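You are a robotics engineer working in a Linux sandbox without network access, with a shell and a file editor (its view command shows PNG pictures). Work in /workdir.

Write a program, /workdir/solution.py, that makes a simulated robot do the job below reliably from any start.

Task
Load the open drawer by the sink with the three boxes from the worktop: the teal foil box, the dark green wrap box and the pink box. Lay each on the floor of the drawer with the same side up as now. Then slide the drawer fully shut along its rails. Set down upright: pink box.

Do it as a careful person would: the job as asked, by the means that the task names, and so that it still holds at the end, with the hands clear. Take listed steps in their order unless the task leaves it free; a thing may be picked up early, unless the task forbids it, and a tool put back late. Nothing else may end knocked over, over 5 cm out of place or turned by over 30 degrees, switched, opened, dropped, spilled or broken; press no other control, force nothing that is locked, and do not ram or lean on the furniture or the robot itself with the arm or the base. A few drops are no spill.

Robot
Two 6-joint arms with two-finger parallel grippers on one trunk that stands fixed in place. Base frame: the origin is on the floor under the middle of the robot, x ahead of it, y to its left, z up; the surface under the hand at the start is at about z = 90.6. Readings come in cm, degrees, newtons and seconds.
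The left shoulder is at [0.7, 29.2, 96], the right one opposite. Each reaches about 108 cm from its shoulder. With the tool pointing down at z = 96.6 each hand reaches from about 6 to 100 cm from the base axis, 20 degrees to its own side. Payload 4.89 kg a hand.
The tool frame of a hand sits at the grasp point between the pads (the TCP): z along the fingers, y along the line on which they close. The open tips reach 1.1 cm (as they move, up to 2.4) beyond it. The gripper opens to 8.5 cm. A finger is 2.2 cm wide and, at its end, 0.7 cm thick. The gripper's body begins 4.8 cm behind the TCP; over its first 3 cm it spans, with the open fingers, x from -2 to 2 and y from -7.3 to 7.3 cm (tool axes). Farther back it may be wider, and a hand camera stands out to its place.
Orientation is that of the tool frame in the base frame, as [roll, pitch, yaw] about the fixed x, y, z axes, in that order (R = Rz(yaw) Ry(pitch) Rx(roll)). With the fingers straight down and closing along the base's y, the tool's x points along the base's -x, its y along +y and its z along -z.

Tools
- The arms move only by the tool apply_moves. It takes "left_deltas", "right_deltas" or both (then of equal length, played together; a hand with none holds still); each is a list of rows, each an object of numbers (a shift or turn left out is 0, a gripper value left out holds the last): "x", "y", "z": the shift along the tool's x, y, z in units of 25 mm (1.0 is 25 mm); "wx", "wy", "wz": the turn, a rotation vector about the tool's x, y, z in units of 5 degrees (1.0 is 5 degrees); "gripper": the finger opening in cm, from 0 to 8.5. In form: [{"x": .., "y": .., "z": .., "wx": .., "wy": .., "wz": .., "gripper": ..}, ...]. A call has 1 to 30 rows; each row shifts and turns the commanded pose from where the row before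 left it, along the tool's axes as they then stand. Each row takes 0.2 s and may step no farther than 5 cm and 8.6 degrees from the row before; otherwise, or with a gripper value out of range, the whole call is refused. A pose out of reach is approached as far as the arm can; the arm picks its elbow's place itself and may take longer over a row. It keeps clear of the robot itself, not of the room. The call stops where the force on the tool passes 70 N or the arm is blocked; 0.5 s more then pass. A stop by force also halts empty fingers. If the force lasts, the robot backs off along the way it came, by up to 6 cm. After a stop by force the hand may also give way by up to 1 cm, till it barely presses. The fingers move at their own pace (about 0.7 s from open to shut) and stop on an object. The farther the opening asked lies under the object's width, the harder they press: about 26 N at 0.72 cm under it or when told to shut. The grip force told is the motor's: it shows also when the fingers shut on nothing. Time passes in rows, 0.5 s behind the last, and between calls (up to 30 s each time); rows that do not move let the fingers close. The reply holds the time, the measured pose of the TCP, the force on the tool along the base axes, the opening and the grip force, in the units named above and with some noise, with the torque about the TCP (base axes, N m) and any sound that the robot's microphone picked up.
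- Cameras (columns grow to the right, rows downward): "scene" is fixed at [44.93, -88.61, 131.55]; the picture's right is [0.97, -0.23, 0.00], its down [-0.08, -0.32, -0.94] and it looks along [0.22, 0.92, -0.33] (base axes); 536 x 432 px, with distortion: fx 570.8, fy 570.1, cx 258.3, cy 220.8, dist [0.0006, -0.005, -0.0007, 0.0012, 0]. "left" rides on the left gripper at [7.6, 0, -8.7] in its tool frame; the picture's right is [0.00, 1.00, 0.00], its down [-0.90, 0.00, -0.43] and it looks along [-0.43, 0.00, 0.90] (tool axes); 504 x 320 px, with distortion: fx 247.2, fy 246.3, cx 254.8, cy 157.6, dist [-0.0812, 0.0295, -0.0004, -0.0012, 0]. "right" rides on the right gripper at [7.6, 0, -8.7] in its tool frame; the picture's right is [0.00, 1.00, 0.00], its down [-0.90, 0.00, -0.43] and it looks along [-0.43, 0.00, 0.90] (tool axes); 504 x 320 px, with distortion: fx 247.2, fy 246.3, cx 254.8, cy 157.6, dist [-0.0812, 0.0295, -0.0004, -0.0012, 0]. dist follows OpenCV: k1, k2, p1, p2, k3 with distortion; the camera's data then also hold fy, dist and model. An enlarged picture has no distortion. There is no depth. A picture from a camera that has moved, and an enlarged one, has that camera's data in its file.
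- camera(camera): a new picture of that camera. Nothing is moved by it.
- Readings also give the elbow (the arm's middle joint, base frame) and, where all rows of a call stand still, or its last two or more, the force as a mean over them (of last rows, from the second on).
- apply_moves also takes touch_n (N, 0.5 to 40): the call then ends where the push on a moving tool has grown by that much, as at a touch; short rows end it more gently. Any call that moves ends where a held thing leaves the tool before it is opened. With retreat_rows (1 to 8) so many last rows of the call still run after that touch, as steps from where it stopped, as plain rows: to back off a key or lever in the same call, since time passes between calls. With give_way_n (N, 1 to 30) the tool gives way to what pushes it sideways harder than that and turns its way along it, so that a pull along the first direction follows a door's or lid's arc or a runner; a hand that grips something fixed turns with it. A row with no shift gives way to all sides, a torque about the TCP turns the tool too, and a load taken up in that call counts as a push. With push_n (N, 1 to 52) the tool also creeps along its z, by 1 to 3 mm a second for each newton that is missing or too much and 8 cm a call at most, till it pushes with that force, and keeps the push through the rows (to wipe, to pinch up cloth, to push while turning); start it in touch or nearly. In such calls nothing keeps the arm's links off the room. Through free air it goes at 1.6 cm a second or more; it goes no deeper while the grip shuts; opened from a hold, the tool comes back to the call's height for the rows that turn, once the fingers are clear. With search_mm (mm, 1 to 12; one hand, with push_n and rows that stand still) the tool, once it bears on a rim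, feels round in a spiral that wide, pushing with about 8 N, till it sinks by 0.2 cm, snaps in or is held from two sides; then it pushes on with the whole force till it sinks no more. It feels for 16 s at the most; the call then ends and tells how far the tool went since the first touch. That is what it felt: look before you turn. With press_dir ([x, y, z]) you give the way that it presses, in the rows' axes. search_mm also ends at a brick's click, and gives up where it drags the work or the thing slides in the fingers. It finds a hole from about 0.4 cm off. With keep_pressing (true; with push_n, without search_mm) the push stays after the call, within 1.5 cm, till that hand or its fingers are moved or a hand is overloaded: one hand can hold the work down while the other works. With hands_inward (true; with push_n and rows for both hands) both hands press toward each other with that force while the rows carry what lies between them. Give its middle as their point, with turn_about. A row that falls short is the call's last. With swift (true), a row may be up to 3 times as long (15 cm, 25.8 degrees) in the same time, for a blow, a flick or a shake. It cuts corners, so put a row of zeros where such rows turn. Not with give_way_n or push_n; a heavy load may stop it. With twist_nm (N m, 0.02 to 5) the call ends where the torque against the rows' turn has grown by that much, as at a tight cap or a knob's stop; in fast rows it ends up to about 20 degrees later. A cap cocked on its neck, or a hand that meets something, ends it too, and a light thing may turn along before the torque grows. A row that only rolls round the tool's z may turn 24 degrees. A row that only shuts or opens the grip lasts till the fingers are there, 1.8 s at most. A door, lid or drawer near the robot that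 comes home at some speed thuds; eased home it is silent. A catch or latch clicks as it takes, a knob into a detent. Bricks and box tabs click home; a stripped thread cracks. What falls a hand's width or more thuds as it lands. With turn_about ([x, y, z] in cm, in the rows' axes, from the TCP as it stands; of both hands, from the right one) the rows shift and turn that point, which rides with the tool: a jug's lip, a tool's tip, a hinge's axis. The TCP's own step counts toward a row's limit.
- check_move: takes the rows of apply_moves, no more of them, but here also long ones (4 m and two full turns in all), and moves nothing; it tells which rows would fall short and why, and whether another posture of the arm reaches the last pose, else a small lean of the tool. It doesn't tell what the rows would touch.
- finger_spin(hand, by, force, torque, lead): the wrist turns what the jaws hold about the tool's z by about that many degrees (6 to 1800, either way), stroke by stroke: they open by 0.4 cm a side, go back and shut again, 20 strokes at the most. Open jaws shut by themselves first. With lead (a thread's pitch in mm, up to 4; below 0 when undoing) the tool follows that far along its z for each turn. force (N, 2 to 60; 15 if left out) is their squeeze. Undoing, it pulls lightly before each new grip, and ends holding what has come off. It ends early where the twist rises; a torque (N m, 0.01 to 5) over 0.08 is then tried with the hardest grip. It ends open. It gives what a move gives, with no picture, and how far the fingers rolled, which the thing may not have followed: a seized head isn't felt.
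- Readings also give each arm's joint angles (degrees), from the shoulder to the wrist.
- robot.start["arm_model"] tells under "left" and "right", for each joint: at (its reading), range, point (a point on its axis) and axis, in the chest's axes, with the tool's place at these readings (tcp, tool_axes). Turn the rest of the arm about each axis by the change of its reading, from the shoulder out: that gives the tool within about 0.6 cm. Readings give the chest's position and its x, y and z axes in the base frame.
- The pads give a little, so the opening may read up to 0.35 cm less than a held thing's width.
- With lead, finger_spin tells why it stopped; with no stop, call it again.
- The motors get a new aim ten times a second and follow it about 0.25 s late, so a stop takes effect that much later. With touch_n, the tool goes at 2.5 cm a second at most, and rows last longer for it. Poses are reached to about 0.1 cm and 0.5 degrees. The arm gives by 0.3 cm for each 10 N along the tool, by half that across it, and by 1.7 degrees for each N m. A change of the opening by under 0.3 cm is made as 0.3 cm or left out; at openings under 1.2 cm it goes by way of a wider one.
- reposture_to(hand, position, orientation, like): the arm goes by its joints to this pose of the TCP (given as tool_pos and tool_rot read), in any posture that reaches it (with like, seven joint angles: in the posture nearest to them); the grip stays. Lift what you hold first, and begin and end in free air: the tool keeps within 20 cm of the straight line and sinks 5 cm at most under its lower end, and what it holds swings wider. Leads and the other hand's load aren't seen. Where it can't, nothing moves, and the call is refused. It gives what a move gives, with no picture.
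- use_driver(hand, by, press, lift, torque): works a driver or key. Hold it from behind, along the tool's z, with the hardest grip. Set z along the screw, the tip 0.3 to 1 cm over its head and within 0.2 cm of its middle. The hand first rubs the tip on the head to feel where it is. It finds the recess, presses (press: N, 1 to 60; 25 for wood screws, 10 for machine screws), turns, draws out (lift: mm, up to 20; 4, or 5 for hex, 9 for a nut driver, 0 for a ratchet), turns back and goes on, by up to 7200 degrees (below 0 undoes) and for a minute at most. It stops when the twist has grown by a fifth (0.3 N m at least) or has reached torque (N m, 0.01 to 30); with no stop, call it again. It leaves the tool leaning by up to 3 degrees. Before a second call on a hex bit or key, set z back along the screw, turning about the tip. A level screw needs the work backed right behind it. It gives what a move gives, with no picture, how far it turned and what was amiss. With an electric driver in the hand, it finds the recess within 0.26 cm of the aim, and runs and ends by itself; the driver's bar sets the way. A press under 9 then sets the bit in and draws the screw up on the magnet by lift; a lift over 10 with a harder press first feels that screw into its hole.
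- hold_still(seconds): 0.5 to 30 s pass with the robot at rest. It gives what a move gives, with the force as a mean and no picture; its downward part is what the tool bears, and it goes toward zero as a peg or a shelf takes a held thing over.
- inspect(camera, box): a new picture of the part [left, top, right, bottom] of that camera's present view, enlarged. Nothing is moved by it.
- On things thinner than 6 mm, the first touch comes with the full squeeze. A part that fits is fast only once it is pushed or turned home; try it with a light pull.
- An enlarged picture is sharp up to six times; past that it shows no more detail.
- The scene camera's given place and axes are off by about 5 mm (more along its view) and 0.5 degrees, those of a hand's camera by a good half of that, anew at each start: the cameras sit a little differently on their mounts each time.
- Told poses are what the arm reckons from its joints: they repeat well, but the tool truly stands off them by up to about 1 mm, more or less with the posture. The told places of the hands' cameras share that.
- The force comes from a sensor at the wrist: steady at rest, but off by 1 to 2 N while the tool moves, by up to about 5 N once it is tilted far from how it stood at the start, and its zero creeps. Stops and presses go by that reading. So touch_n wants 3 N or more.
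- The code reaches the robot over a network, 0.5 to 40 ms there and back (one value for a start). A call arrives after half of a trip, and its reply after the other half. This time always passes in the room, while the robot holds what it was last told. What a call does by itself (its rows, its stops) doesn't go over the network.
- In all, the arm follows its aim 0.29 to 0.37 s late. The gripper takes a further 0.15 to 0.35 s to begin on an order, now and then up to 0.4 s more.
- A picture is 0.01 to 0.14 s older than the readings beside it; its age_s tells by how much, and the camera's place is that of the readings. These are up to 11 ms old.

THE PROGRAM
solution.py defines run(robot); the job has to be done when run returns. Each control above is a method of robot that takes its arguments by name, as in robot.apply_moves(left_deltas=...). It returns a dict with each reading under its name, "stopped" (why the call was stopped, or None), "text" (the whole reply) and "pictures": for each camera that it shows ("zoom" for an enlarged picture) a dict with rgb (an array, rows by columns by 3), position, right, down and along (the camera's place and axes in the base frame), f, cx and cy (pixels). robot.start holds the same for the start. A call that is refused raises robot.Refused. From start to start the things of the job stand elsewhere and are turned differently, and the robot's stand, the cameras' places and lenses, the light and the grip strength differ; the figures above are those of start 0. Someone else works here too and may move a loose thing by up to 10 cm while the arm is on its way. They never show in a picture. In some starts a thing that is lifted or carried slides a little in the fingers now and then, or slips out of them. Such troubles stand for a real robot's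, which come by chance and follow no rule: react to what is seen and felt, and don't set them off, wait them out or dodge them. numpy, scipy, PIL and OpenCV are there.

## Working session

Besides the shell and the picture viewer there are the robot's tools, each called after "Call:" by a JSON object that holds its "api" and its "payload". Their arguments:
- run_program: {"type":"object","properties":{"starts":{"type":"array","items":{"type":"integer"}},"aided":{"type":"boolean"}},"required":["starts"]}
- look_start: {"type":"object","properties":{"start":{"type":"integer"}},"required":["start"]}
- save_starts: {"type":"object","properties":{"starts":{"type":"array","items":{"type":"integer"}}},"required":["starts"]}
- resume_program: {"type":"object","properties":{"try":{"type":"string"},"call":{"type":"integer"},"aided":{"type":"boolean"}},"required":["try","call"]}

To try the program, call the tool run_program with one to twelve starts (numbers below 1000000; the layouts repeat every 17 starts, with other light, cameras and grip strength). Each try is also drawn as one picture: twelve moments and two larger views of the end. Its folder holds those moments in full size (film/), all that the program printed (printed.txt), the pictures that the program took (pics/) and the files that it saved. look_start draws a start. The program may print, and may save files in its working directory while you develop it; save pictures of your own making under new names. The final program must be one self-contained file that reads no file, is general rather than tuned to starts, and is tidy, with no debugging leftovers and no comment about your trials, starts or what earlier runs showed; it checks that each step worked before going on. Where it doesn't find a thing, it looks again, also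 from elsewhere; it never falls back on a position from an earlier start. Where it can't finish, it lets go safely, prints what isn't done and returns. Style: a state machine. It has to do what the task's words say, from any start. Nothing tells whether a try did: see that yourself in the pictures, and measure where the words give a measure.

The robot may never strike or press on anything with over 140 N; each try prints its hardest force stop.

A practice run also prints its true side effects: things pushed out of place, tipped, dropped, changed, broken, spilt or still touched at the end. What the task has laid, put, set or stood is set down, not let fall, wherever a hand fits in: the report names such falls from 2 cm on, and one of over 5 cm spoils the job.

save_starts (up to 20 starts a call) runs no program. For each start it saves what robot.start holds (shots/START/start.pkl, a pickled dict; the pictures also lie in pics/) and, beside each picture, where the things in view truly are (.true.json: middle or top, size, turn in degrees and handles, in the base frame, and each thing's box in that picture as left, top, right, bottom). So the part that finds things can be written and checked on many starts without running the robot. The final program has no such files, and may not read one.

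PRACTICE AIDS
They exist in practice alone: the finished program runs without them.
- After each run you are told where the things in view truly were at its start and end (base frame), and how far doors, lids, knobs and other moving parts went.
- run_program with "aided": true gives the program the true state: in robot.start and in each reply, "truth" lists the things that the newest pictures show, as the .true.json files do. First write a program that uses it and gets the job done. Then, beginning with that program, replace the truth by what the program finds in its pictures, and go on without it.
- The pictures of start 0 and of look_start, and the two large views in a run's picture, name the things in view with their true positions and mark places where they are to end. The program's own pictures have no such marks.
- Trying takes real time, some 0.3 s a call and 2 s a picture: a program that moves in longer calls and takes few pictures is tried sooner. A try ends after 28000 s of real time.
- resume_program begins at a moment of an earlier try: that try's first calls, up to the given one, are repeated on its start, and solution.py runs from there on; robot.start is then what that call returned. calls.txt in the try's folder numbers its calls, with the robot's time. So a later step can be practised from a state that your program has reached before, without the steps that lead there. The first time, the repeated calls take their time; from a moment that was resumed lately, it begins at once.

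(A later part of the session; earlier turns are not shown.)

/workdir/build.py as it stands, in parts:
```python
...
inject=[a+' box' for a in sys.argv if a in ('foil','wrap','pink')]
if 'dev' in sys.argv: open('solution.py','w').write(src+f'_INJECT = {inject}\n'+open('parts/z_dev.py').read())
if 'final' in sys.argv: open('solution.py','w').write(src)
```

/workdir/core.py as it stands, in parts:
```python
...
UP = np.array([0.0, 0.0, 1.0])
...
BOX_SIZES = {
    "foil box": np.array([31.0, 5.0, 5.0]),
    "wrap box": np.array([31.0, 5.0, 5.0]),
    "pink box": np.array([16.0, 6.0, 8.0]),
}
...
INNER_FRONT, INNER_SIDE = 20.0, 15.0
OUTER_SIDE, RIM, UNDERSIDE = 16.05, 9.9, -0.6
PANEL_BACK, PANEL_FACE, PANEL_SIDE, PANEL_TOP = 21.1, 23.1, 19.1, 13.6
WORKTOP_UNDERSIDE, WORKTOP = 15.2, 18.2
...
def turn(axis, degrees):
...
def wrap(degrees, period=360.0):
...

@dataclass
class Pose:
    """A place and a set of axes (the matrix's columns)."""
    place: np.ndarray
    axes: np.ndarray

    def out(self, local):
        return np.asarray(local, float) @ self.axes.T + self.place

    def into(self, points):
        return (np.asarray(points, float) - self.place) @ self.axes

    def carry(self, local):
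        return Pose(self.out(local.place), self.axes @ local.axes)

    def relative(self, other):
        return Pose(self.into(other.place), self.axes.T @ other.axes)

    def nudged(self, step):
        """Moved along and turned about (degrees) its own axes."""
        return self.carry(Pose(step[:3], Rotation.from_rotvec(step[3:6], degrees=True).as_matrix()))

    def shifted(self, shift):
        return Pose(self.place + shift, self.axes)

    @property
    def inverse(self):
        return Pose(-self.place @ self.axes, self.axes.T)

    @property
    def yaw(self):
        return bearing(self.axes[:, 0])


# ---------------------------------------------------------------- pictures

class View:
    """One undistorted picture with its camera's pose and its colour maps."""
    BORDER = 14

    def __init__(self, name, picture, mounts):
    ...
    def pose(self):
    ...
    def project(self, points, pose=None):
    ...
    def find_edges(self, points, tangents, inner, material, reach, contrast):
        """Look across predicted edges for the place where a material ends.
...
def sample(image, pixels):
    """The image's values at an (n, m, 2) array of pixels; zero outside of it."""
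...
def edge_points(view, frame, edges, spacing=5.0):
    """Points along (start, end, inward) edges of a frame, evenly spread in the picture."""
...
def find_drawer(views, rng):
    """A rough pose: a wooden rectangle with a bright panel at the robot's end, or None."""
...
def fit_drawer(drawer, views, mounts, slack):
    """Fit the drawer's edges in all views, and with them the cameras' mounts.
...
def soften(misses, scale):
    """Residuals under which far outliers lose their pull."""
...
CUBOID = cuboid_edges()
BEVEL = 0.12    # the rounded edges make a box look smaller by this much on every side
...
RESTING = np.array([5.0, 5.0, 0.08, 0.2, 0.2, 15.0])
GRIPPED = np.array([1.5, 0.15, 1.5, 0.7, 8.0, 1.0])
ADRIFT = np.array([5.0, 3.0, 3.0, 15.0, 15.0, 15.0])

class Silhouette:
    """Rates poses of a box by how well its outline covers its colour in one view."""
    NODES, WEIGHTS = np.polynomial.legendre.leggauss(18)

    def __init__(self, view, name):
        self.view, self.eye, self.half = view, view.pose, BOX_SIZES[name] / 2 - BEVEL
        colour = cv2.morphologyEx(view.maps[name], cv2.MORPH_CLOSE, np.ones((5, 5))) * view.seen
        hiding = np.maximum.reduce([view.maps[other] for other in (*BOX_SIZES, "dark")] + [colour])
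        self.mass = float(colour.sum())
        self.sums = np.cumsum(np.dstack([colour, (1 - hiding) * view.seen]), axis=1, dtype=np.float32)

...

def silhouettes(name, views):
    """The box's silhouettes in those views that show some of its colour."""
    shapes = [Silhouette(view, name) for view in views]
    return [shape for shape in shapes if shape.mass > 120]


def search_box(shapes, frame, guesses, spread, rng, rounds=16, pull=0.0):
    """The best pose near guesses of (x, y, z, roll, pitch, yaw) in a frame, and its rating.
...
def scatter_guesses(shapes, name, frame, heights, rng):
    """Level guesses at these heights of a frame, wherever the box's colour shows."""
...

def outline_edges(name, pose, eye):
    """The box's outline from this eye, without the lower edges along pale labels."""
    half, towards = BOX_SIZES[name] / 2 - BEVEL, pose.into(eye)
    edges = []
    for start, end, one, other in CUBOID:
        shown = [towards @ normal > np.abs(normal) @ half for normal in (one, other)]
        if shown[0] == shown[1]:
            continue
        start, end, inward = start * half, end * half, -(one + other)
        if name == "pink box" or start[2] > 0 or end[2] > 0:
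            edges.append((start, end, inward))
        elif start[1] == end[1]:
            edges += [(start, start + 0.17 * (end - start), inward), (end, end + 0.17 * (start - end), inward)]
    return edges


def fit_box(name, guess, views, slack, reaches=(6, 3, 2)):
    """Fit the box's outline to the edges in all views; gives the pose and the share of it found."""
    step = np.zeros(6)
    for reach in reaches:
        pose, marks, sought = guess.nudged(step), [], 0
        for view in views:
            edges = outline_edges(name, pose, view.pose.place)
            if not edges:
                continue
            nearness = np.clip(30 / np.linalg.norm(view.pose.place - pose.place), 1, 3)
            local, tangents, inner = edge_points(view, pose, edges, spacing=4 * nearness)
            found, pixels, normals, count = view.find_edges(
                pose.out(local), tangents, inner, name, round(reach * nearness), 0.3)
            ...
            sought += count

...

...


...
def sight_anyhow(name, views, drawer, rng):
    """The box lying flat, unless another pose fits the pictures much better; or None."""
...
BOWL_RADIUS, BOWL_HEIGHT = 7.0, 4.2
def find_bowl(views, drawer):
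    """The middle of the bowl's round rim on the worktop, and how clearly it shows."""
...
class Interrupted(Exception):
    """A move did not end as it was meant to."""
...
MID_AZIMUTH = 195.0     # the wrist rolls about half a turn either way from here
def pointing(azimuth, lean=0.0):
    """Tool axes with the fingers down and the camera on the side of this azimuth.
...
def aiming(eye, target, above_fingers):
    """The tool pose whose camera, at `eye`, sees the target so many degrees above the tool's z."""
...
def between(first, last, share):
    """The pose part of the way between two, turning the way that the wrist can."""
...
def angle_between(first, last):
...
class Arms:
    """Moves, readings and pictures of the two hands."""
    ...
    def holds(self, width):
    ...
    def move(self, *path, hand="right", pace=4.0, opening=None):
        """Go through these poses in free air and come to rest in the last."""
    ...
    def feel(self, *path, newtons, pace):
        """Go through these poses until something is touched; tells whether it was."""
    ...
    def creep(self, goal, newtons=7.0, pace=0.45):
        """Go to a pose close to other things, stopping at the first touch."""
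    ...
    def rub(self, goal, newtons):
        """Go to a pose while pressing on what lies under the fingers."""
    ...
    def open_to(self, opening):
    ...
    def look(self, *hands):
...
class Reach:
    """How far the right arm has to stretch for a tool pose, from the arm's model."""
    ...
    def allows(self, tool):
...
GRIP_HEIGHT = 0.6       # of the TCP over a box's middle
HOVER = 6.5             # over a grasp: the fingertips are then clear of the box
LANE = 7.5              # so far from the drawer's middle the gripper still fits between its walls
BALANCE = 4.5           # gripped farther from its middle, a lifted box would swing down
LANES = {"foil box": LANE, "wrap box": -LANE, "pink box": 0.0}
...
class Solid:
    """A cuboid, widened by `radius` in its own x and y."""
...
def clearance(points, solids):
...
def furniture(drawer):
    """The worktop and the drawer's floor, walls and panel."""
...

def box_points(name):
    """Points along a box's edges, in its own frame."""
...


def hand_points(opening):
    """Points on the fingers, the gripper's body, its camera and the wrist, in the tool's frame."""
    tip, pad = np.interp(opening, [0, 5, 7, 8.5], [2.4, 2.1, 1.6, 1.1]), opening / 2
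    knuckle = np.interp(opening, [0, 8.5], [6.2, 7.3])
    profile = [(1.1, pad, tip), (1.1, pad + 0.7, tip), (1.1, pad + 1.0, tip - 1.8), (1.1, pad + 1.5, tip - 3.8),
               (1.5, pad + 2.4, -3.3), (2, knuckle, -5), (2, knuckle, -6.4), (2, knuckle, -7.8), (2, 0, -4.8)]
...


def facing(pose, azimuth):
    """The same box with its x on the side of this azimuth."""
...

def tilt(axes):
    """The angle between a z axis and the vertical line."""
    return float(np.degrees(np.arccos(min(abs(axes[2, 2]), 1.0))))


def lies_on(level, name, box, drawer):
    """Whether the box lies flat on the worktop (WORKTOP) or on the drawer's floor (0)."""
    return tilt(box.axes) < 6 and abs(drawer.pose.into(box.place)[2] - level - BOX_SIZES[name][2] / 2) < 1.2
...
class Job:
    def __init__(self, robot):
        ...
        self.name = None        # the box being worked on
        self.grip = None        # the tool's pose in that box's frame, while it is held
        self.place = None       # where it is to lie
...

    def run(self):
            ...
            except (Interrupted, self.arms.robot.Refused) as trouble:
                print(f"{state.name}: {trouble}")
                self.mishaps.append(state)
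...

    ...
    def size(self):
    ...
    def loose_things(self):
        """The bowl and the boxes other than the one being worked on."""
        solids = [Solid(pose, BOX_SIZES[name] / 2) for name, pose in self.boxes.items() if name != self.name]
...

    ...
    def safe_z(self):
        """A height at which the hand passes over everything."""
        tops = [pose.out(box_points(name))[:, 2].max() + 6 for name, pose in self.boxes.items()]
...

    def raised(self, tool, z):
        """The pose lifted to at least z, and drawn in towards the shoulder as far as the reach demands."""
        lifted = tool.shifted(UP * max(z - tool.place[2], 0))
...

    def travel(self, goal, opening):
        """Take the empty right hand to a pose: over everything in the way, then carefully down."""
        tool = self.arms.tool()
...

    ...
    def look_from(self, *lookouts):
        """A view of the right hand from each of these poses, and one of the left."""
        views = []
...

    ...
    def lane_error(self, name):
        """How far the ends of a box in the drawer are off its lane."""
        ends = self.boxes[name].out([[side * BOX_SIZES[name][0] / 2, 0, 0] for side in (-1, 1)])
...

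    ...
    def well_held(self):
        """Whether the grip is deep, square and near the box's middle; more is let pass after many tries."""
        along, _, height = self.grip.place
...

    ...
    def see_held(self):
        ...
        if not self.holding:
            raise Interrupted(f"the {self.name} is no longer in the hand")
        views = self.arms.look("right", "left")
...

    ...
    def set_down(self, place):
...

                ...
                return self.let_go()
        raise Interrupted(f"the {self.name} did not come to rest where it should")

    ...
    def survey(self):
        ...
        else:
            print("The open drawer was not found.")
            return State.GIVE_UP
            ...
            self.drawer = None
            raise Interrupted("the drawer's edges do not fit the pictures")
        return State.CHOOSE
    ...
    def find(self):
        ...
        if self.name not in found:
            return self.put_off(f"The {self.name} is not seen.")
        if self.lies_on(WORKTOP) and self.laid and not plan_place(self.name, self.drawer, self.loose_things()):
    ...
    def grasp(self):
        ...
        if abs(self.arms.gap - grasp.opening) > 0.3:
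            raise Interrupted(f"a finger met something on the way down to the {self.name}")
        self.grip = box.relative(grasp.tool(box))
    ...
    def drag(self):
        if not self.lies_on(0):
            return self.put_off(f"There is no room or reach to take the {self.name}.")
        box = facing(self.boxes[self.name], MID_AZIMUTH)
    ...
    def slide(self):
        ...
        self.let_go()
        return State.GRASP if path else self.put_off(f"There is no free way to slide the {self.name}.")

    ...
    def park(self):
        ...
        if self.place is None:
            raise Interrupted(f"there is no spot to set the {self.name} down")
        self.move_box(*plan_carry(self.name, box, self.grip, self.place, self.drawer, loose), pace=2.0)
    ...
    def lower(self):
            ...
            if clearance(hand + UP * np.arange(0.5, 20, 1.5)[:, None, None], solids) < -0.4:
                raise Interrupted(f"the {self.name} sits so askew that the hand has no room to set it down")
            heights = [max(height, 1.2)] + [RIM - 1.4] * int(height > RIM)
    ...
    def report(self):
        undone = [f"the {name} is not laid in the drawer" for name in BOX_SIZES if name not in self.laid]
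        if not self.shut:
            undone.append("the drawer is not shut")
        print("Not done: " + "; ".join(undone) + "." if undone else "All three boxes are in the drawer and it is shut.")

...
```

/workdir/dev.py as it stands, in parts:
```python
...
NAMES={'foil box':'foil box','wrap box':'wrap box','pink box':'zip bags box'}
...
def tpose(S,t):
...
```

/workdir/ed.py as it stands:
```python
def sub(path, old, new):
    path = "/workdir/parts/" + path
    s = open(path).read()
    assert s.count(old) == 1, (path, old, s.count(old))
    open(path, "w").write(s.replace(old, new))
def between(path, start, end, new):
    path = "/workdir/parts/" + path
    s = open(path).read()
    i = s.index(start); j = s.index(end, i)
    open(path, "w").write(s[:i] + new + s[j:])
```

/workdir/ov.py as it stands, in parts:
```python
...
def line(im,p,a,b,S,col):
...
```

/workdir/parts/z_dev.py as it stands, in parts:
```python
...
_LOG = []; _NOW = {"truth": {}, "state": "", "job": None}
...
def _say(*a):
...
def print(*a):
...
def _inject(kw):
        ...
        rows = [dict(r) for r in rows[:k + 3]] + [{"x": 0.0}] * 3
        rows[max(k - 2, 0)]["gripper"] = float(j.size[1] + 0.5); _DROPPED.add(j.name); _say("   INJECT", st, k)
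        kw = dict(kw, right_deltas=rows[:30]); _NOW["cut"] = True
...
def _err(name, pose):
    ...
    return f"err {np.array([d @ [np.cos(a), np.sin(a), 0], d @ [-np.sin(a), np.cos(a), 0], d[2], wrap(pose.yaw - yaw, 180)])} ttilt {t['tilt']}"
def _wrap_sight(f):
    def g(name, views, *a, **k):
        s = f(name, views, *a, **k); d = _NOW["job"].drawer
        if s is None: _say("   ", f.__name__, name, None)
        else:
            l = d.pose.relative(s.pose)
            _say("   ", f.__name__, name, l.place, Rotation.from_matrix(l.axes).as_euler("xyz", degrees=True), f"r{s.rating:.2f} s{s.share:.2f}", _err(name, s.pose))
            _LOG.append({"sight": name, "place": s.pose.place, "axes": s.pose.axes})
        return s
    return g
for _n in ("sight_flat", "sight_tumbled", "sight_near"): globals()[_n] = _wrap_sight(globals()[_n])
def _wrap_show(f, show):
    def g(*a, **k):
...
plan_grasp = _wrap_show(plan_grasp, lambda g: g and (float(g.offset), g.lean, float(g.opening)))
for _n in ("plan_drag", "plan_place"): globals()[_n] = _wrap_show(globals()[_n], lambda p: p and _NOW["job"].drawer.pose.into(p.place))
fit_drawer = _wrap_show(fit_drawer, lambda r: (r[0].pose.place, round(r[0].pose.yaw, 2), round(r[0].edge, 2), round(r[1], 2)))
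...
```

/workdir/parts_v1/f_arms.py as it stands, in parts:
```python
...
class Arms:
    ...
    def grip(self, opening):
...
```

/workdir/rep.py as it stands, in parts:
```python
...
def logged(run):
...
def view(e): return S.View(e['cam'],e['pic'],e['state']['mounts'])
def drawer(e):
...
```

```bash
cd /workdir && cat > /tmp/a.py <<'EOF'
import sys,glob,os; sys.path.insert(0,'/workdir')
from rep import *
rows=[]
def rect(v,name,pose,size):
    xs=np.arange(-size[0]/2,size[0]/2,.125); ys=np.arange(-4,4,.125)
    g=np.dstack([*np.meshgrid(xs,ys),np.full((len(ys),len(xs)),size[2]/2)])
    px=v.project(pose.out(g)); a=S.sample(v.rgb,px); m=S.sample(v.maps[name],px)
    im=np.hstack([np.clip(a[...,::-1]*1.6,0,255),np.dstack([m*255]*3)]).astype(np.uint8)
    return cv2.copyMakeBorder(im,0,2,0,500-im.shape[1],cv2.BORDER_CONSTANT)
ims=[]
for run,only in [('015_start41',0),('015_start44',0),('015_start46',0),('015_start50',0),('014_start35',1),('013_start30',1),('013_start32',1),('013_start31',1),('013_start29',1),('013_start33',1),('013_start34',1)]:
    E=logged(run); seen=set()
    for n,e in E.items():
        st,_,name=e['tag'].partition(' ')
        if e['cam']!='right' or n+1 not in E: continue
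        for name in ([name] if not only else NAMES):
            if not only and st!='grasp' or only and st!='check': continue
            t=E[n+1]['truth'].get(NAMES[name])
            if not t or (only and t['tilt']<80): continue
            key=(name,tuple(np.round(np.array(t['centre'])/3)))
            if key in seen: continue
            seen.add(key); V=[view(e),view(E[n+1])]; size=S.BOX_SIZES[name]
            if only:
                s=S.sight_anyhow(name,V,drawer(e),np.random.default_rng(0))
                if s is None: continue
                p=s.pose
                if name=='pink box' and abs(p.axes[2,1])>.7: p=S.Pose(p.place,p.axes@S.turn('x',-90*np.sign(p.axes[2,1]))); size=size[[0,2,1]]
            else: p=S.facing(tpose(S,t),195)
            im=rect(V[0],name,p,size); cv2.putText(im,f"{run[-2:]} t{t['tilt']}",(2,10),0,.35,(0,255,255)); ims.append(im)
while len(ims)%3: ims.append(ims[0]*0)
cv2.imwrite('v/a.png',np.vstack([np.hstack(ims[i:i+3]) for i in range(0,len(ims),3)]))
EOF
python3 /tmp/a.py
```

```text
(no output)
```

View /workdir/v/a.png

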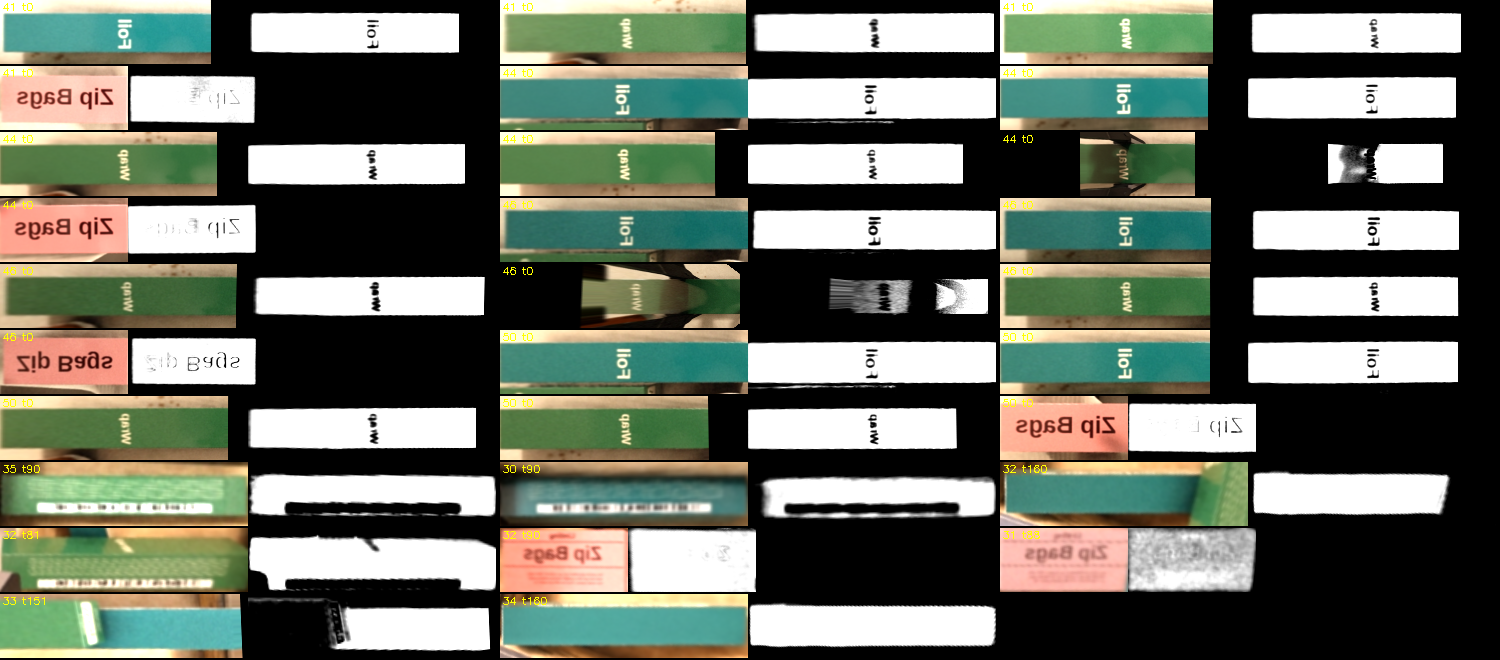

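```bash
cd /workdir && rm -rf parts_v3 && cp -r parts parts_v3 && python3 - <<'EOF'
from ed import *
p = "d_box.py"
sub(p, '''class Silhouette:
''', '''@dataclass
class Box:
    name: str
    size: np.ndarray    # length, width and height as it lies
    pose: Pose

    def at(self, pose):
        return Box(self.name, self.size, pose)

    @property
    def points(self):
        """Points along its edges, in its own frame."""
        shares = np.linspace(0, 1, 17)[:, None, None]
        return (CUBOID[:, 0] + shares * (CUBOID[:, 1] - CUBOID[:, 0])).reshape(-1, 3) * self.size / 2

    @property
    def on_its_side(self):
        return self.size[2] != BOX_SIZES[self.name][2]

    def depth(self, axes):
        """How far its lowest point is under its middle when it has these axes."""
        return np.abs(axes[2]) @ self.size / 2

    def lies_on(self, z):
        return tilt(self.pose.axes) < 6 and abs(self.pose.place[2] - self.size[2] / 2 - z) < 1.2

    def righted(self):
        """The same shape, described with its z as nearly up as can be."""
        roll = max((0, 90, 180, 270), key=lambda degrees: (self.pose.axes @ turn("x", degrees))[2, 2])
        return Box(self.name, self.size[[0, 2, 1]] if roll % 180 else self.size,
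                   Pose(self.pose.place, self.pose.axes @ turn("x", roll)))


class Silhouette:
''')
sub(p, '''    def __init__(self, view, name):
        self.view, self.eye, self.half = view, view.pose, BOX_SIZES[name] / 2 - BEVEL
''', '''    def __init__(self, view, name, size):
        self.view, self.eye, self.half = view, view.pose, size / 2 - BEVEL
''')
sub(p, "def silhouettes(name, views):", "def silhouettes(name, size, views):")
sub(p, "Silhouette(view, name) for", "Silhouette(view, name, size) for")
sub(p, "def outline_edges(name, pose, eye):", "def outline_edges(box, eye):")
sub(p, "    half, towards = BOX_SIZES[name] / 2 - BEVEL, pose.into(eye)", "    half, towards = box.size / 2 - BEVEL, box.pose.into(eye)")
sub(p, 'if name == "pink box" or', 'if box.name == "pink box" or')
s = open("parts/" + p).read()
s = s[:s.index("def fit_box(")] + '''def fit_box(guess, views, slack):
    """Fit the box's outline to the edges in all views; gives the box and the share of it found."""
    step = np.zeros(6)
    for reach in (6, 3, 2):
        pose, marks, sought = guess.pose.nudged(step), [], 0
        for view in views:
            edges = outline_edges(guess.at(pose), view.pose.place)
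            if not edges:
                continue
            nearness = np.clip(30 / np.linalg.norm(view.pose.place - pose.place), 1, 3)
            local, tangents, inner = edge_points(view, pose, edges, spacing=4 * nearness)
            found, pixels, normals, count = view.find_edges(
                pose.out(local), tangents, inner, guess.name, round(reach * nearness), 0.3)
            marks.append((view, view.pose, local[found], pixels, normals / nearness))
            sought += count

        def misses(x):
            moved = guess.pose.nudged(x)
            return np.concatenate([np.sum(normals * (view.project(moved.out(local), eye) - pixels), axis=1)
                                   for view, eye, local, pixels, normals in marks])

        step = least_squares(lambda x: np.append(0.7 * soften(misses(x), reach / 3), x / slack), step, max_nfev=15).x
    return guess.at(guess.pose.nudged(step)), np.sum(np.abs(misses(step)) < 1.3) / max(sought, 1)


@dataclass
class Sighting:
    box: Box
    share: float    # how much of its outline lies on edges
    rating: float   # how well its silhouette covers the box's colour

    @property
    def sure(self):
        return self.rating > 0.62 and self.share > 0.3

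    @property
    def beyond_doubt(self):
        return self.rating > 0.68 and self.share > 0.55

    @property
    def merit(self):
        return self.rating + self.share


def sight_flat(name, size, views, drawer, rng):
    """The box lying flat on the worktop or on the drawer's floor, wherever it shows best; or None."""
    shapes = silhouettes(name, size, views)
    if not shapes:
        return None
    found = [search_box(shapes, drawer.pose, scatter_guesses(
        shapes, name, drawer.pose, np.full(1500, level + size[2] / 2), rng), [2, 2, 0, 0, 0, 6], rng)
        for level in (WORKTOP, 0.0)]
    pose, rating = max(found, key=lambda pair: pair[1])
    return Sighting(*fit_box(Box(name, size, pose), views, RESTING), rating)


def sight_tumbled(name, views, drawer, rng):
    """The box in whatever pose shows best."""
    shapes, found = silhouettes(name, BOX_SIZES[name], views), []
    for _ in range(3):
        guesses = scatter_guesses(shapes, name, drawer.pose, rng.uniform(2, 24, 3000), rng)
        guesses[:, 3:5] = rng.uniform(-90, 90, (len(guesses), 2))
        found.append(search_box(shapes, drawer.pose, guesses, [2, 2, 2, 15, 10, 10], rng, rounds=22))
    pose, rating = max(found, key=lambda pair: pair[1])
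    return Sighting(*fit_box(Box(name, BOX_SIZES[name], pose).righted(), views, ADRIFT), rating)


def sight_anyhow(name, views, drawer, rng, may_have_fallen):
    """The box lying flat, unless another pose fits the pictures much better; or None."""
    size = BOX_SIZES[name]
    flat = sight_flat(name, size, views, drawer, rng)
    if flat and may_have_fallen and size[1] != size[2]:
        flat = max(flat, sight_flat(name, size[[0, 2, 1]], views, drawer, rng), key=lambda seen: seen.merit)
    if flat is None or flat.beyond_doubt:
        return flat
    tumbled = sight_tumbled(name, views, drawer, rng)
    return tumbled if tumbled.merit > flat.merit + 0.3 else flat


def sight_near(guess, views, spread, slack, rng):
    """The box within about `spread` (x, y, z, roll, pitch, yaw) of a guess; or None."""
    shapes = silhouettes(guess.name, guess.size, views)
    if not shapes:
        return None
    guesses = rng.normal(size=(900, 6)) * spread * rng.uniform(0.1, 1.3, (900, 1))
    pose, rating = search_box(shapes, guess.pose, guesses, 0.4 * np.array(spread), rng, pull=0.002)
    return Sighting(*fit_box(guess.at(pose), views, slack), rating)


def upper_print(box, view):
    """The print on the middle of the box's upper face, as if seen from straight above."""
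    xs, ys = (np.arange(-half, half, 0.125) for half in (7.0, box.size[1] / 2 - 0.4))
    face = np.dstack([*np.meshgrid(xs, ys), np.full((len(ys), len(xs)), box.size[2] / 2)])
    light = sample(view.maps["light"], view.project(box.pose.out(face)))
    return cv2.GaussianBlur(light, (0, 0), 1.5) - cv2.GaussianBlur(light, (0, 0), 5)


def likeness(first, second):
    """The correlation of two prints, laid over each other either way round."""
    if first.shape != second.shape:
        return 0.0
    return max(cv2.matchTemplate(turned, first[3:-3, 12:-12], cv2.TM_CCOEFF_NORMED).max()
               for turned in (second, cv2.flip(second, -1)))


'''
open("parts/" + p, "w").write(s)

sub("a_head.py", '''@dataclass
class Pose:''', '''def tilt(axes):
    """The angle between a z axis and the vertical line."""
    return float(np.degrees(np.arccos(min(abs(axes[2, 2]), 1.0))))


@dataclass
class Pose:''')
sub("c_drawer.py", '''    @property
    def worktop_z(self):
        return self.pose.place[2] + WORKTOP
''', '''    @property
    def floor_z(self):
        return self.pose.place[2]

    @property
    def worktop_z(self):
        return self.floor_z + WORKTOP
''')

p = "g_plan.py"
between(p, "def box_points(name):", "def hand_points(", '''def fingertips(opening):
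    """How far they reach beyond the TCP."""
    return np.interp(opening, [0, 5, 7, 8.5], [2.4, 2.1, 1.6, 1.1])


''')
sub(p, "    tip, pad = np.interp(opening, [0, 5, 7, 8.5], [2.4, 2.1, 1.6, 1.1]), opening / 2\n    knuckle = np.interp(opening, [0, 8.5], [6.2, 7.3])\n",
       "    tip, pad, knuckle = fingertips(opening), opening / 2, np.interp(opening, [0, 8.5], [6.2, 7.3])\n")
sub(p, "HOVER = 6.5 ", "RELEASE = 1.1           # over its width the fingers open to let a box go\nHOVER = 6.5 ")
s = open("parts/" + p).read()
s = s[:s.index("def tilt(axes):")] + '''@dataclass
class Grasp:
    offset: float = 0.0     # along the box from its middle
    lean: float = 0.0
    opening: float = 8.5
    height: float = GRIP_HEIGHT

    def tool(self, pose, hover=0.0):
        return pose.carry(Pose(np.array([self.offset, 0, self.height + hover]), pointing(0, self.lean)))


def plan_grasp(box, drawer, loose, reach, height=GRIP_HEIGHT):
    """The squarest grasp near the box's middle for which there is room and reach; or None.

    Far from its middle a box is only taken on the worktop, along which it can be slid.
    """
    length, width, _ = box.size
    farthest = length // 2 - 1 if box.lies_on(drawer.worktop_z) else BALANCE // 1
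    itself, solids = Solid(box.pose, box.size / 2), loose + furniture(drawer)
    rises = np.arange(0, 20, 1.5)[:, None, None]
    way = box.pose.axes[:, 2] * np.minimum(rises, HOVER) + UP * np.maximum(rises - HOVER, 0)
    best, least = None, np.inf
    for offset, lean, spare in itertools.product(
            sorted(np.arange(-farthest, farthest + 1), key=abs), sorted(range(-40, 41, 10), key=abs), (2.5, 1.4)):
        cost = abs(offset) + 0.3 * abs(lean) + (2.5 - spare)
        if cost >= least:
            continue
        grasp = Grasp(offset, lean, min(width + spare, 8.5), height)
        tool = grasp.tool(box.pose)
        open_hand = tool.out(hand_points(grasp.opening))
        if not reach.allows(grasp.tool(box.pose, HOVER)) or clearance(open_hand, [itself]) < 0.24:
            continue
        room = clearance(np.vstack([open_hand, tool.out(hand_points(width))]) + way, solids)
        cost += 4 * max(0.8 - room, 0) + 0.5 * max(tilt(tool.axes) - 35, 0)
        if room > 0.15 and cost < least:
            best, least = grasp, cost
    return best


def intrusion(body, path, solids):
    """By how much a body's points, led through these poses, come too near to a solid.

    Too near is under a centimetre, or nearer than they are at first.
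    """
    swept = np.vstack([between(a, b, share).out(body)
                       for a, b in zip(path, path[1:]) for share in np.linspace(0.1, 1, 10)])
    first = path[0].out(body)
    return max([min(solid.distance(first).min(), 1.0) - solid.distance(swept).min() for solid in solids], default=0.0)


def plan_drag(box, drawer, loose, reach):
    """A short shift along the drawer's floor after which the box could be taken; or None."""
    for distance, heading in itertools.product((2, 4, 6), (90, -90, 0, 180, 45, -45, 135, -135)):
        shift = distance * turn("z", box.pose.yaw + heading)[:, 0]
        there = box.pose.shifted(shift)
        if (intrusion(box.points, [box.pose, there], loose + furniture(drawer)) < 0.2
                and plan_grasp(box.at(there), drawer, loose, reach)):
            return shift
    return None


def free_spots(box, grip, attitudes, drawer, loose, reach, inset=6.0):
    """Poses on the worktop, the nearest first, where the box can be let go and taken by its middle."""
    here, worktop = drawer.pose.into(box.pose.place), furniture(drawer)[0]
    hand = grip.out(hand_points(min(box.size[1] + RELEASE, 8.5)))
    spots = [Pose(drawer.pose.out([x, y, WORKTOP + box.depth(axes)]), axes) for axes in attitudes
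             for x in drawer.edge - np.arange(inset, 17, 1.5) for y in np.arange(-16, 16.1, 2)]
    for there in sorted(spots, key=lambda spot: np.abs(drawer.pose.into(spot.place) - here).sum()
                        + 0.1 * abs(wrap(spot.yaw - box.pose.yaw))):
        if (reach.allows(Grasp().tool(Pose(there.place, turn("z", there.yaw)), 11))
                and reach.allows(there.shifted(UP * HOVER).carry(grip))
                and clearance(there.out(box.points), loose) > 2.8
                and clearance(there.out(hand), loose) > 1.0 and clearance(there.out(hand), [worktop]) > 0):
            yield there


def plan_slide(box, grip, drawer, loose, reach):
    """A way along the worktop to a free spot; or None."""
    here = drawer.pose.into(box.pose.place)
    for there in free_spots(box, grip, [turn("z", box.pose.yaw)], drawer, loose, reach):
        place = drawer.pose.into(there.place)
        for corner in ([place[0], here[1]], place[:2], [here[0], place[1]]):
            path = [Pose(drawer.pose.out([*spot, place[2]]), there.axes) for spot in (here[:2], corner, place[:2])]
            if intrusion(box.points, path, loose) < 0.15:
                return path
    return None


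def plan_place(box, drawer, loose):
    """Where in the drawer the box goes, as near to its lane as there is room; or None."""
    length, width, height = box.size
    midway = (drawer.edge + INNER_FRONT) / 2
    play = max((INNER_FRONT - drawer.edge - length) / 2 - 2, 0)
    points = np.vstack([box.points, Pose(UP * GRIP_HEIGHT, pointing(0)).out(hand_points(width + RELEASE))])
    spots = itertools.product(midway + np.unique(np.linspace(-play, play, 7)), np.linspace(-LANE, LANE, 37))
    room = {(x, y): clearance(drawer.pose.out(points + [x, y, height / 2]), loose) for x, y in spots}
    x, y = max(room, key=lambda spot: 30 * min(room[spot], 0.6) - abs(spot[0] - midway) - abs(spot[1] - LANES[box.name]))
    return Pose(drawer.pose.out([x, y, height / 2]), drawer.pose.axes) if room[x, y] > -0.1 else None


def plan_carry(box, grip, place, drawer, loose):
    """The lowest clear way up from where a box is to above a place, never over the bare floor.

    Its last three poses are the leg on which the box is turned.
    """
    start = box.pose
    here, there = drawer.pose.into(start.place), drawer.pose.into(place.place)
    front, lane = max(here[0], drawer.edge - 7), np.clip(here[1], -9, 9)
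    detours = [[(here[0], lane)], [(front, lane)], [(front, here[1]), (front, lane)]] if there[2] < WORKTOP else [[]]
    body = np.vstack([box.points, grip.out(hand_points(box.size[1]))])
    foot = here[2] - box.depth(start.axes)
    heights = [z for z in (6.5, 9.5, WORKTOP + 2, WORKTOP + BOWL_HEIGHT + 1.5, WORKTOP + 10) if z > foot - 0.5]
    best, least = None, np.inf
    for height, corners, (begin, end) in itertools.product(
            heights or [foot], detours, ((0.05, 0.55), (0.25, 0.75), (0.5, 1.0))):
        path = [Pose(drawer.pose.out([*spot, height + box.depth(start.axes)]), start.axes)
                for spot in (here[:2], *corners)]
        last = Pose(drawer.pose.out([*there[:2], height + box.depth(place.axes)]), place.axes)
        path += [Pose(between(path[-1], last, share).place, axes) for share, axes in
                 ((begin, start.axes), (end, place.axes), (1.0, place.axes))]
        crowding = intrusion(body, [start, *path], loose + furniture(drawer))
        if crowding < least - 0.1:
            best, least = path, crowding
        if least < 0.3:
            break
    return best


'''
open("parts/" + p, "w").write(s)
EOF
cat > parts/h_job.py <<'EOF'
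# ---------------------------------------------------------------- the job

class State(Enum):
    SURVEY = auto()     # find the drawer and post the left camera
    CHOOSE = auto()     # pick the next box, or go on to shut the drawer
    FIND = auto()       # look for that box and for what lies around it
    GRASP = auto()      # go to it, looking on the way, and shut the fingers on it
    DRAG = auto()       # nudge it away from a wall or a neighbour that leaves no room for that
    SLIDE = auto()      # pull it along the worktop to where it can be taken by its middle
    CARRY = auto()      # lift it and bring it over its place in the drawer
    PARK = auto()       # bring it over a free spot of the worktop, to be gripped anew
    TIP = auto()        # the same, rolled past its balance: it then settles on its next face
    LOWER = auto()      # set it down and let go
    CHECK = auto()      # see that all laid boxes lie as they should
    SHUT = auto()       # push the drawer home
    RECOVER = auto()    # get the hand free after a step that went amiss
    GIVE_UP = auto()    # let go safely and draw back
    DONE = auto()


HANDLE = np.array([26.2, 0.0, 5.6])     # the middle of the drawer's handle, in its frame
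FINGERS_TO_HANDLE = 1.8                 # from the TCP to the bar's middle when they touch
OVERHANG = 2.4                          # of the worktop over the shut drawer's face
SQUEEZE = 0.4                           # under a box's width: firm, but too little to dent it
TIPPING_DEPTH = 2.4                     # of a grip that leaves the lower finger clear of the worktop
MOST_TRIES, MOST_MISHAPS = 20, 12


class Job:
    def __init__(self, robot):
        self.arms, self.reach = Arms(robot), Reach(robot.start)
        self.start_views = [View(hand, robot.start["pictures"][hand], self.arms.mounts)
                            for hand in self.arms.mounts if hand in robot.start["pictures"]]
        self.rng = np.random.default_rng(0)
        self.drawer = None
        self.bowl = None
        self.boxes = {}         # as each box last rested
        self.tops = {}          # the print on the side that is to stay up
        self.fallen = set()     # the boxes that may now have another side up
        self.overviews = []     # the views in which a stray box was last found
        self.laid = set()
        self.name = None        # the box being worked on
        self.grip = None        # the tool's pose in that box's frame, while it is held
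        self.place = None       # where it is to be set down
        self.tries = Counter()
        self.mishaps = []       # the states that went amiss
        self.shut = False

    def run(self):
        steps = {State.SURVEY: self.survey, State.CHOOSE: self.choose, State.FIND: self.find,
                 State.GRASP: self.grasp, State.DRAG: self.drag, State.SLIDE: self.slide,
                 State.CARRY: self.carry, State.PARK: self.park, State.TIP: self.tip,
                 State.LOWER: self.lower, State.CHECK: self.check, State.SHUT: self.push_shut,
                 State.RECOVER: self.recover, State.GIVE_UP: self.give_up}
        state = State.SURVEY
        while state is not State.DONE:
            try:
                state = steps[state]()
            except (Interrupted, self.arms.robot.Refused) as trouble:
                print(f"{state.name}: {trouble}")
                self.mishaps.append(state)
                state = (State.DONE if state is State.GIVE_UP else
                         State.GIVE_UP if len(self.mishaps) > MOST_MISHAPS else State.RECOVER)
        self.report()

    # ------------------------------------------------------------ what is known

    @property
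    def box(self):
        return self.boxes[self.name]

    @property
    def width(self):
        return self.box.size[1]

    @property
    def loose(self):
        """The bowl and the boxes other than the one being worked on."""
        solids = [Solid(box.pose, box.size / 2) for box in self.boxes.values() if box.name != self.name]
        if self.bowl is not None:
            solids.append(Solid(Pose(self.bowl, np.eye(3)), UP * BOWL_HEIGHT / 2, BOWL_RADIUS))
        return solids

    @property
    def safe_z(self):
        """A height at which the hand passes over everything."""
        tops = [box.pose.place[2] + box.depth(box.pose.axes) + 6 for box in self.boxes.values()]
        return max([self.drawer.worktop_z + 13, *tops])

    def is_flat(self, box):
        return box.lies_on(self.drawer.worktop_z) or box.lies_on(self.drawer.floor_z)

    def lane_error(self, name):
        """How far the ends of a box in the drawer are off its lane."""
        box = self.boxes[name]
        ends = box.pose.out([[side * box.size[0] / 2, 0, 0] for side in (-1, 1)])
        return np.abs(self.drawer.pose.into(ends)[:, 1] - LANES[name]).max()

    def put_off(self, reason):
        print(reason)
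        self.tries[self.name] += MOST_TRIES // 4
        return State.CHOOSE

    # ------------------------------------------------------------ the empty hand

    def over_drawer(self, x, y, z, turned=0.0, lean=0.0):
        return self.drawer.pose.carry(Pose(np.array([x, y, z], float), pointing(turned, lean)))

    def raised(self, tool, z):
        """The pose lifted to at least z, and drawn in towards the shoulder as far as the reach demands."""
        lifted = tool.shifted(UP * max(z - tool.place[2], 0))
        inward = (self.reach.base - tool.place) * [1, 1, 0]
        for _ in range(25):
            if self.reach.allows(lifted):
                break
            lifted = lifted.shifted(inward / np.linalg.norm(inward))
        return lifted

    def travel(self, goal, opening=None):
        """Take the empty right hand to a pose: over everything in the way, then carefully down."""
        tool = self.arms.tool()
        if np.linalg.norm((goal.place - tool.place)[:2]) < 1.5 and angle_between(tool, goal) < 6:
            self.arms.move(Pose(np.append(goal.place[:2], tool.place[2]), goal.axes), opening=opening)
        else:
            self.arms.move(self.raised(tool, max(self.safe_z, goal.place[2] - 5)),
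                           self.raised(goal, self.safe_z), opening=opening)
        if np.linalg.norm(goal.place - self.arms.tool().place) > 0.5:
            self.arms.creep(goal)

    def draw_back(self):
        tool = self.arms.tool()
        self.arms.move(tool.shifted(-HOVER * tool.axes[:, 2]), pace=2.0)

    def look_from(self, *lookouts):
        """A view of the right hand from each of these poses, and one of the left."""
        views = []
        for lookout in lookouts:
            self.travel(lookout)
            if self.arms.gap < 8:
                self.arms.open_to(8.5)
            views += self.arms.look("right")
        return views + self.arms.look("left")

    def see_again(self, views):
        """The box, if these views show it near to where it was; else None."""
        if self.is_flat(self.box):
            seen = sight_near(self.box, views, [5, 5, 0, 0, 0, 12], RESTING, self.rng)
        else:
            seen = sight_near(self.box, views + self.overviews, [1, 1, 1, 2, 2, 2], ADRIFT, self.rng)
        return seen.box if seen and seen.sure else None

    def study_top(self, view):
        """Remember the box's top; after a fall, see whether that side is still up."""
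        upper = upper_print(self.box, view)
        if self.name not in self.fallen or likeness(self.tops.get(self.name, upper), upper) > 0.6:
            self.fallen.discard(self.name)
            self.tops[self.name] = upper

    def hover_over_box(self):
        """Bring the open hand over the box, following it if it has been moved.

        Gives the grasp to go on with, or None if there is no room for one.
        """
        for higher in (5.5, 0, 0, 0, 0):
            was, height = self.box, GRIP_HEIGHT
            if self.name in self.fallen and was.lies_on(self.drawer.worktop_z) and not higher:
                height = was.size[2] / 2 - TIPPING_DEPTH + fingertips(self.width)
            grasp = plan_grasp(was, self.drawer, self.loose, self.reach, height)
            if grasp is None:
                return None
            hover = grasp.tool(was.pose, HOVER)
            self.travel(self.raised(hover, hover.place[2] + higher), grasp.opening)
            views = self.arms.look("right", "left")
            box = self.see_again(views)
            if box is None:
                break
            along = was.pose.into(box.pose.place)[0]
            if not higher and abs(along) < 2.5:     # from so close, the box's ends are out of sight
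                box = box.at(box.pose.shifted(-along * was.pose.axes[:, 0]))
            self.boxes[self.name] = box
            shift = np.linalg.norm(box.pose.place - was.pose.place)
            if higher and box.lies_on(self.drawer.worktop_z):
                self.study_top(views[0])
            if not higher and shift < 0.8 and angle_between(box.pose, was.pose) < 4:
                return grasp
        raise Interrupted(f"the {self.name} is not where it was seen")

    # ------------------------------------------------------------ the held box

    @property
    def holding(self):
        return self.grip is not None and self.arms.holds(self.width)

    @property
    def well_held(self):
        """Whether the grip is deep, square and near the box's middle; more is let pass after many tries."""
        along, _, height = self.grip.place
        lenience = 1.0 if self.tries[self.name] < MOST_TRIES / 2 else 2.0
        return abs(along) < BALANCE and height < GRIP_HEIGHT + 1.4 * lenience and tilt(self.grip.axes) < 12 * lenience

    @property
    def held(self):
        return self.box.at(self.arms.tool().carry(self.grip.inverse))

    def see_held(self):
        """Measure how the box lies in the hand, where the pictures show it."""
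        if not self.holding:
            raise Interrupted(f"the {self.name} is no longer in the hand")
        views = self.arms.look("right", "left")
        for spread in ([1.2, 0, 0.8, 0, 6, 0], [5, 0, 2, 0, 20, 0]):
            seen = sight_near(self.held, views, spread, GRIPPED, self.rng)
            if seen and seen.sure:
                self.grip = seen.box.pose.relative(self.arms.tool())
                return

    def move_box(self, *path, pace):
        self.arms.move(*(pose.carry(self.grip) for pose in path), pace=pace)
        if not self.holding:
            raise Interrupted(f"the {self.name} is no longer in the hand")

    def bring_over_worktop(self, attitudes, inset):
        self.place = next(free_spots(self.held, self.grip, attitudes, self.drawer, self.loose, self.reach, inset), None)
        if self.place is None:
            raise Interrupted(f"there is no spot to set the {self.name} down")
        self.move_box(*plan_carry(self.held, self.grip, self.place, self.drawer, self.loose), pace=2.0)

    @property
    def height(self):
        """Of the held box over its place."""
        return self.held.pose.place[2] - self.place.place[2]

    def set_down(self):
        """Lower the box from just over its place until it is borne there, and let go."""
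        if self.height > 2:
            self.arms.feel(self.place.shifted(UP * 1.2).carry(self.grip), newtons=7.0, pace=0.45)
        for allowed in (0.6, 0.9, 1.4):
            borne = self.arms.feel(self.place.shifted(-UP * 2.5).carry(self.grip), newtons=4.0, pace=0.2)
            if abs(self.height) > allowed or not self.holding:
                self.see_held()
            if borne and abs(self.height) < allowed:
                return self.let_go()
        raise Interrupted(f"the {self.name} did not come to rest where it should")

    def let_go(self):
        """Open a little and draw the fingers back past the box."""
        self.arms.open_to(self.width + RELEASE)
        self.boxes[self.name], self.grip = self.held, None
        self.draw_back()

    # ------------------------------------------------------------ states

    def survey(self):
        views, start = self.start_views, self.arms.tool()
        for swing in (0, 40, -40, 90):
            if swing:
                self.arms.move(Pose(start.place + [0, 0.2 * swing, 10], pointing(180 + swing, 10)))
                views = self.arms.look("right", "left")
            drawer = find_drawer(views, self.rng)
            if drawer is not None:
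                drawer, share = fit_drawer(drawer, views, dict(self.arms.mounts), slack=0.3)
                if share > 0.5:
                    break
        else:
            print("The open drawer was not found.")
            return State.GIVE_UP
        self.drawer = drawer
        self.arms.move(aiming(drawer.pose.out([28, -31, 48]), drawer.pose.out([-6, -3, 15]), 22), hand="left")
        views = views + self.arms.look("left")
        for turned in (0, 90):
            self.arms.move(self.over_drawer(2, 0, 41, turned, -12), opening=8.5)
            views += self.arms.look("right")
        self.drawer, share = fit_drawer(drawer, views, self.arms.mounts, slack=0.3)
        if share < 0.5:
            self.drawer = None
            raise Interrupted("the drawer's edges do not fit the pictures")
        return State.CHOOSE

    def choose(self):
        waiting = [name for name in BOX_SIZES if name not in self.laid]
        if not waiting:
            return State.SHUT
        hopeful = [name for name in waiting if self.tries[name] < MOST_TRIES]
        if not hopeful:
            return State.GIVE_UP
        if self.name not in hopeful:
            self.name = hopeful[0]
        return State.FIND

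    def find(self):
        frame, edge = self.drawer.pose, self.drawer.edge
        front, *flanks = [aiming(frame.out([edge + 5, y, 54]), frame.out([edge - 15, y, 22]), 22) for y in (-2, 18, -14)]
        views = self.look_from(front)
        bowl, roundness = find_bowl(views[:1], self.drawer)
        self.bowl = bowl if roundness > 0.4 else self.bowl
        sightings = [sight_flat(name, size, views, self.drawer, self.rng)
                     for name, size in BOX_SIZES.items() if name not in self.laid | self.fallen]
        found = {seen.box.name: seen.box for seen in sightings
                 if seen and seen.beyond_doubt and seen.box.lies_on(self.drawer.worktop_z)}
        for lookouts in ([self.over_drawer(2, 0, 41, turned, -12) for turned in (0, 90)], flanks):
            if self.name in found:
                break
            views = views[:1] + self.look_from(*lookouts)
            self.overviews = views[:-1]
            sightings = [sight_anyhow(name, views, self.drawer, self.rng, name in self.fallen) for name in BOX_SIZES]
            found.update({seen.box.name: seen.box for seen in sightings if seen and seen.sure})
        self.boxes.update(found)
        if self.name not in found:
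            return self.put_off(f"The {self.name} is not seen.")
        if self.box.on_its_side or not self.is_flat(self.box):
            self.fallen.add(self.name)
        if self.name in self.fallen or plan_place(self.box, self.drawer, self.loose):
            return State.GRASP
        askew = [name for name in self.laid if self.lane_error(name) > 1.0]
        if not askew:
            return self.put_off(f"The drawer has no room for the {self.name}.")
        self.name = max(askew, key=self.lane_error)
        self.laid.remove(self.name)
        return State.CHOOSE

    def grasp(self):
        self.tries[self.name] += 1
        if self.tries[self.name] > MOST_TRIES:
            return State.CHOOSE
        self.boxes[self.name] = self.box.at(facing(self.box.pose, MID_AZIMUTH))
        grasp = self.hover_over_box()
        if grasp is None:
            return State.DRAG
        self.arms.move(grasp.tool(self.box.pose, HOVER))
        self.arms.creep(grasp.tool(self.box.pose), newtons=5.0, pace=0.3)
        if abs(self.arms.gap - grasp.opening) > 0.3:
            raise Interrupted(f"a finger met something on the way down to the {self.name}")
        self.grip = self.box.pose.relative(grasp.tool(self.box.pose))
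        self.arms.open_to(self.width - SQUEEZE)
        self.see_held()
        if not self.box.lies_on(self.drawer.worktop_z):
            return State.PARK if self.name in self.fallen else State.CARRY
        if grasp.lean or abs(self.grip.place[0]) > 2.8:
            return State.SLIDE
        return State.TIP if self.name in self.fallen else State.CARRY

    def drag(self):
        if not self.box.lies_on(self.drawer.floor_z):
            return self.put_off(f"There is no room or reach to take the {self.name}.")
        shift = plan_drag(self.box, self.drawer, self.loose, self.reach)
        if shift is None:
            print(f"The {self.name} lies flat in the drawer with no room for the fingers, and is left there.")
            self.laid.add(self.name)
            return State.CHOOSE
        on_top = Pose(self.box.pose.place + UP * (self.box.size[2] / 2 + fingertips(0)), pointing(self.box.pose.yaw))
        self.travel(on_top.shifted(UP * 1.5), opening=0.0)
        if self.arms.feel(on_top.shifted(-UP), newtons=4.0, pace=0.15):
            self.arms.rub(self.arms.tool().shifted(shift), newtons=7.0)
        self.draw_back()
        return State.CHOOSE

    def slide(self):
        path = plan_slide(self.held, self.grip, self.drawer, self.loose, self.reach)
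        if path is None and abs(self.grip.place[0]) < BALANCE:
            return State.PARK if self.name in self.fallen else State.CARRY
        if path is not None:
            self.arms.feel(*(pose.shifted(UP * 0.4).carry(self.grip) for pose in path), newtons=10.0, pace=0.5)
            self.arms.feel(self.arms.tool().shifted(UP * -0.7), newtons=3.0, pace=0.15)
        self.let_go()
        return State.GRASP if path else self.put_off(f"There is no free way to slide the {self.name}.")

    def carry(self):
        self.place = plan_place(self.box, self.drawer, self.loose)
        if self.place is None or not self.well_held:
            return State.PARK
        way = plan_carry(self.held, self.grip, self.place, self.drawer, self.loose)
        self.move_box(*way[:-3], pace=2.5)
        self.see_held()
        if not self.well_held:
            return State.PARK
        self.move_box(*way[-4:], pace=2.5)
        return State.LOWER

    def park(self):
        yaws = self.held.pose.yaw + np.arange(-90, 91, 30)
        self.bring_over_worktop([turn("z", yaw) for yaw in yaws if abs(wrap(yaw - MID_AZIMUTH)) < 130], inset=6.0)
        return State.LOWER

    def tip(self):
        frame = self.drawer.pose
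        along_edge = facing(Pose(frame.place, frame.axes @ turn("z", 90)), MID_AZIMUTH)
        roll = np.degrees(np.arctan2(self.width, self.box.size[2])) + 12
        self.bring_over_worktop([frame.axes @ turn("y", roll) @ frame.relative(along_edge).axes], inset=10.0)
        return State.LOWER

    def lower(self):
        solids = self.loose + furniture(self.drawer)
        for _ in range(2):
            self.see_held()
            hand = self.place.carry(self.grip).out(hand_points(self.width))
            if clearance(hand + UP * np.arange(0.5, 20, 1.5)[:, None, None], solids) < -0.4:
                raise Interrupted(f"the {self.name} sits so askew that the hand has no room to set it down")
            over_rim = self.height > RIM
            heights = [self.height, RIM - 1.4] if over_rim else [max(self.height, 1.2)]
            self.move_box(*(self.place.shifted(UP * z) for z in heights), pace=1.8)
            if not over_rim:
                break
        self.set_down()
        if self.box.at(self.place).lies_on(self.drawer.floor_z):
            self.laid.add(self.name)
            return State.CHECK
        return State.CHOOSE

    def check(self):
        views = self.look_from(self.over_drawer(2, 0, 41, 0, -12))
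        drawer, share = fit_drawer(self.drawer, views, dict(self.arms.mounts), slack=0.01)
        if share > 0.5 and abs(drawer.edge - self.drawer.edge) > 0.6:
            self.drawer = drawer
        if self.name not in self.laid:      # astray, it may hide the others: they are judged once it is laid
            return State.CHOOSE
        for name in sorted(self.laid):
            seen = sight_anyhow(name, views, self.drawer, self.rng, name in self.fallen)
            if seen and seen.sure and seen.box.lies_on(self.drawer.floor_z) and not seen.box.on_its_side:
                self.boxes[name] = seen.box
            else:
                print(f"The {name} is not seen to lie as it should.")
                self.laid.remove(name)
        return State.CHOOSE

    def push_shut(self):
        def pushing(x, rise=0.0):
            return self.over_drawer(x, 0, HANDLE[2] + rise, 0, 18)

        touch = HANDLE[0] + FINGERS_TO_HANDLE
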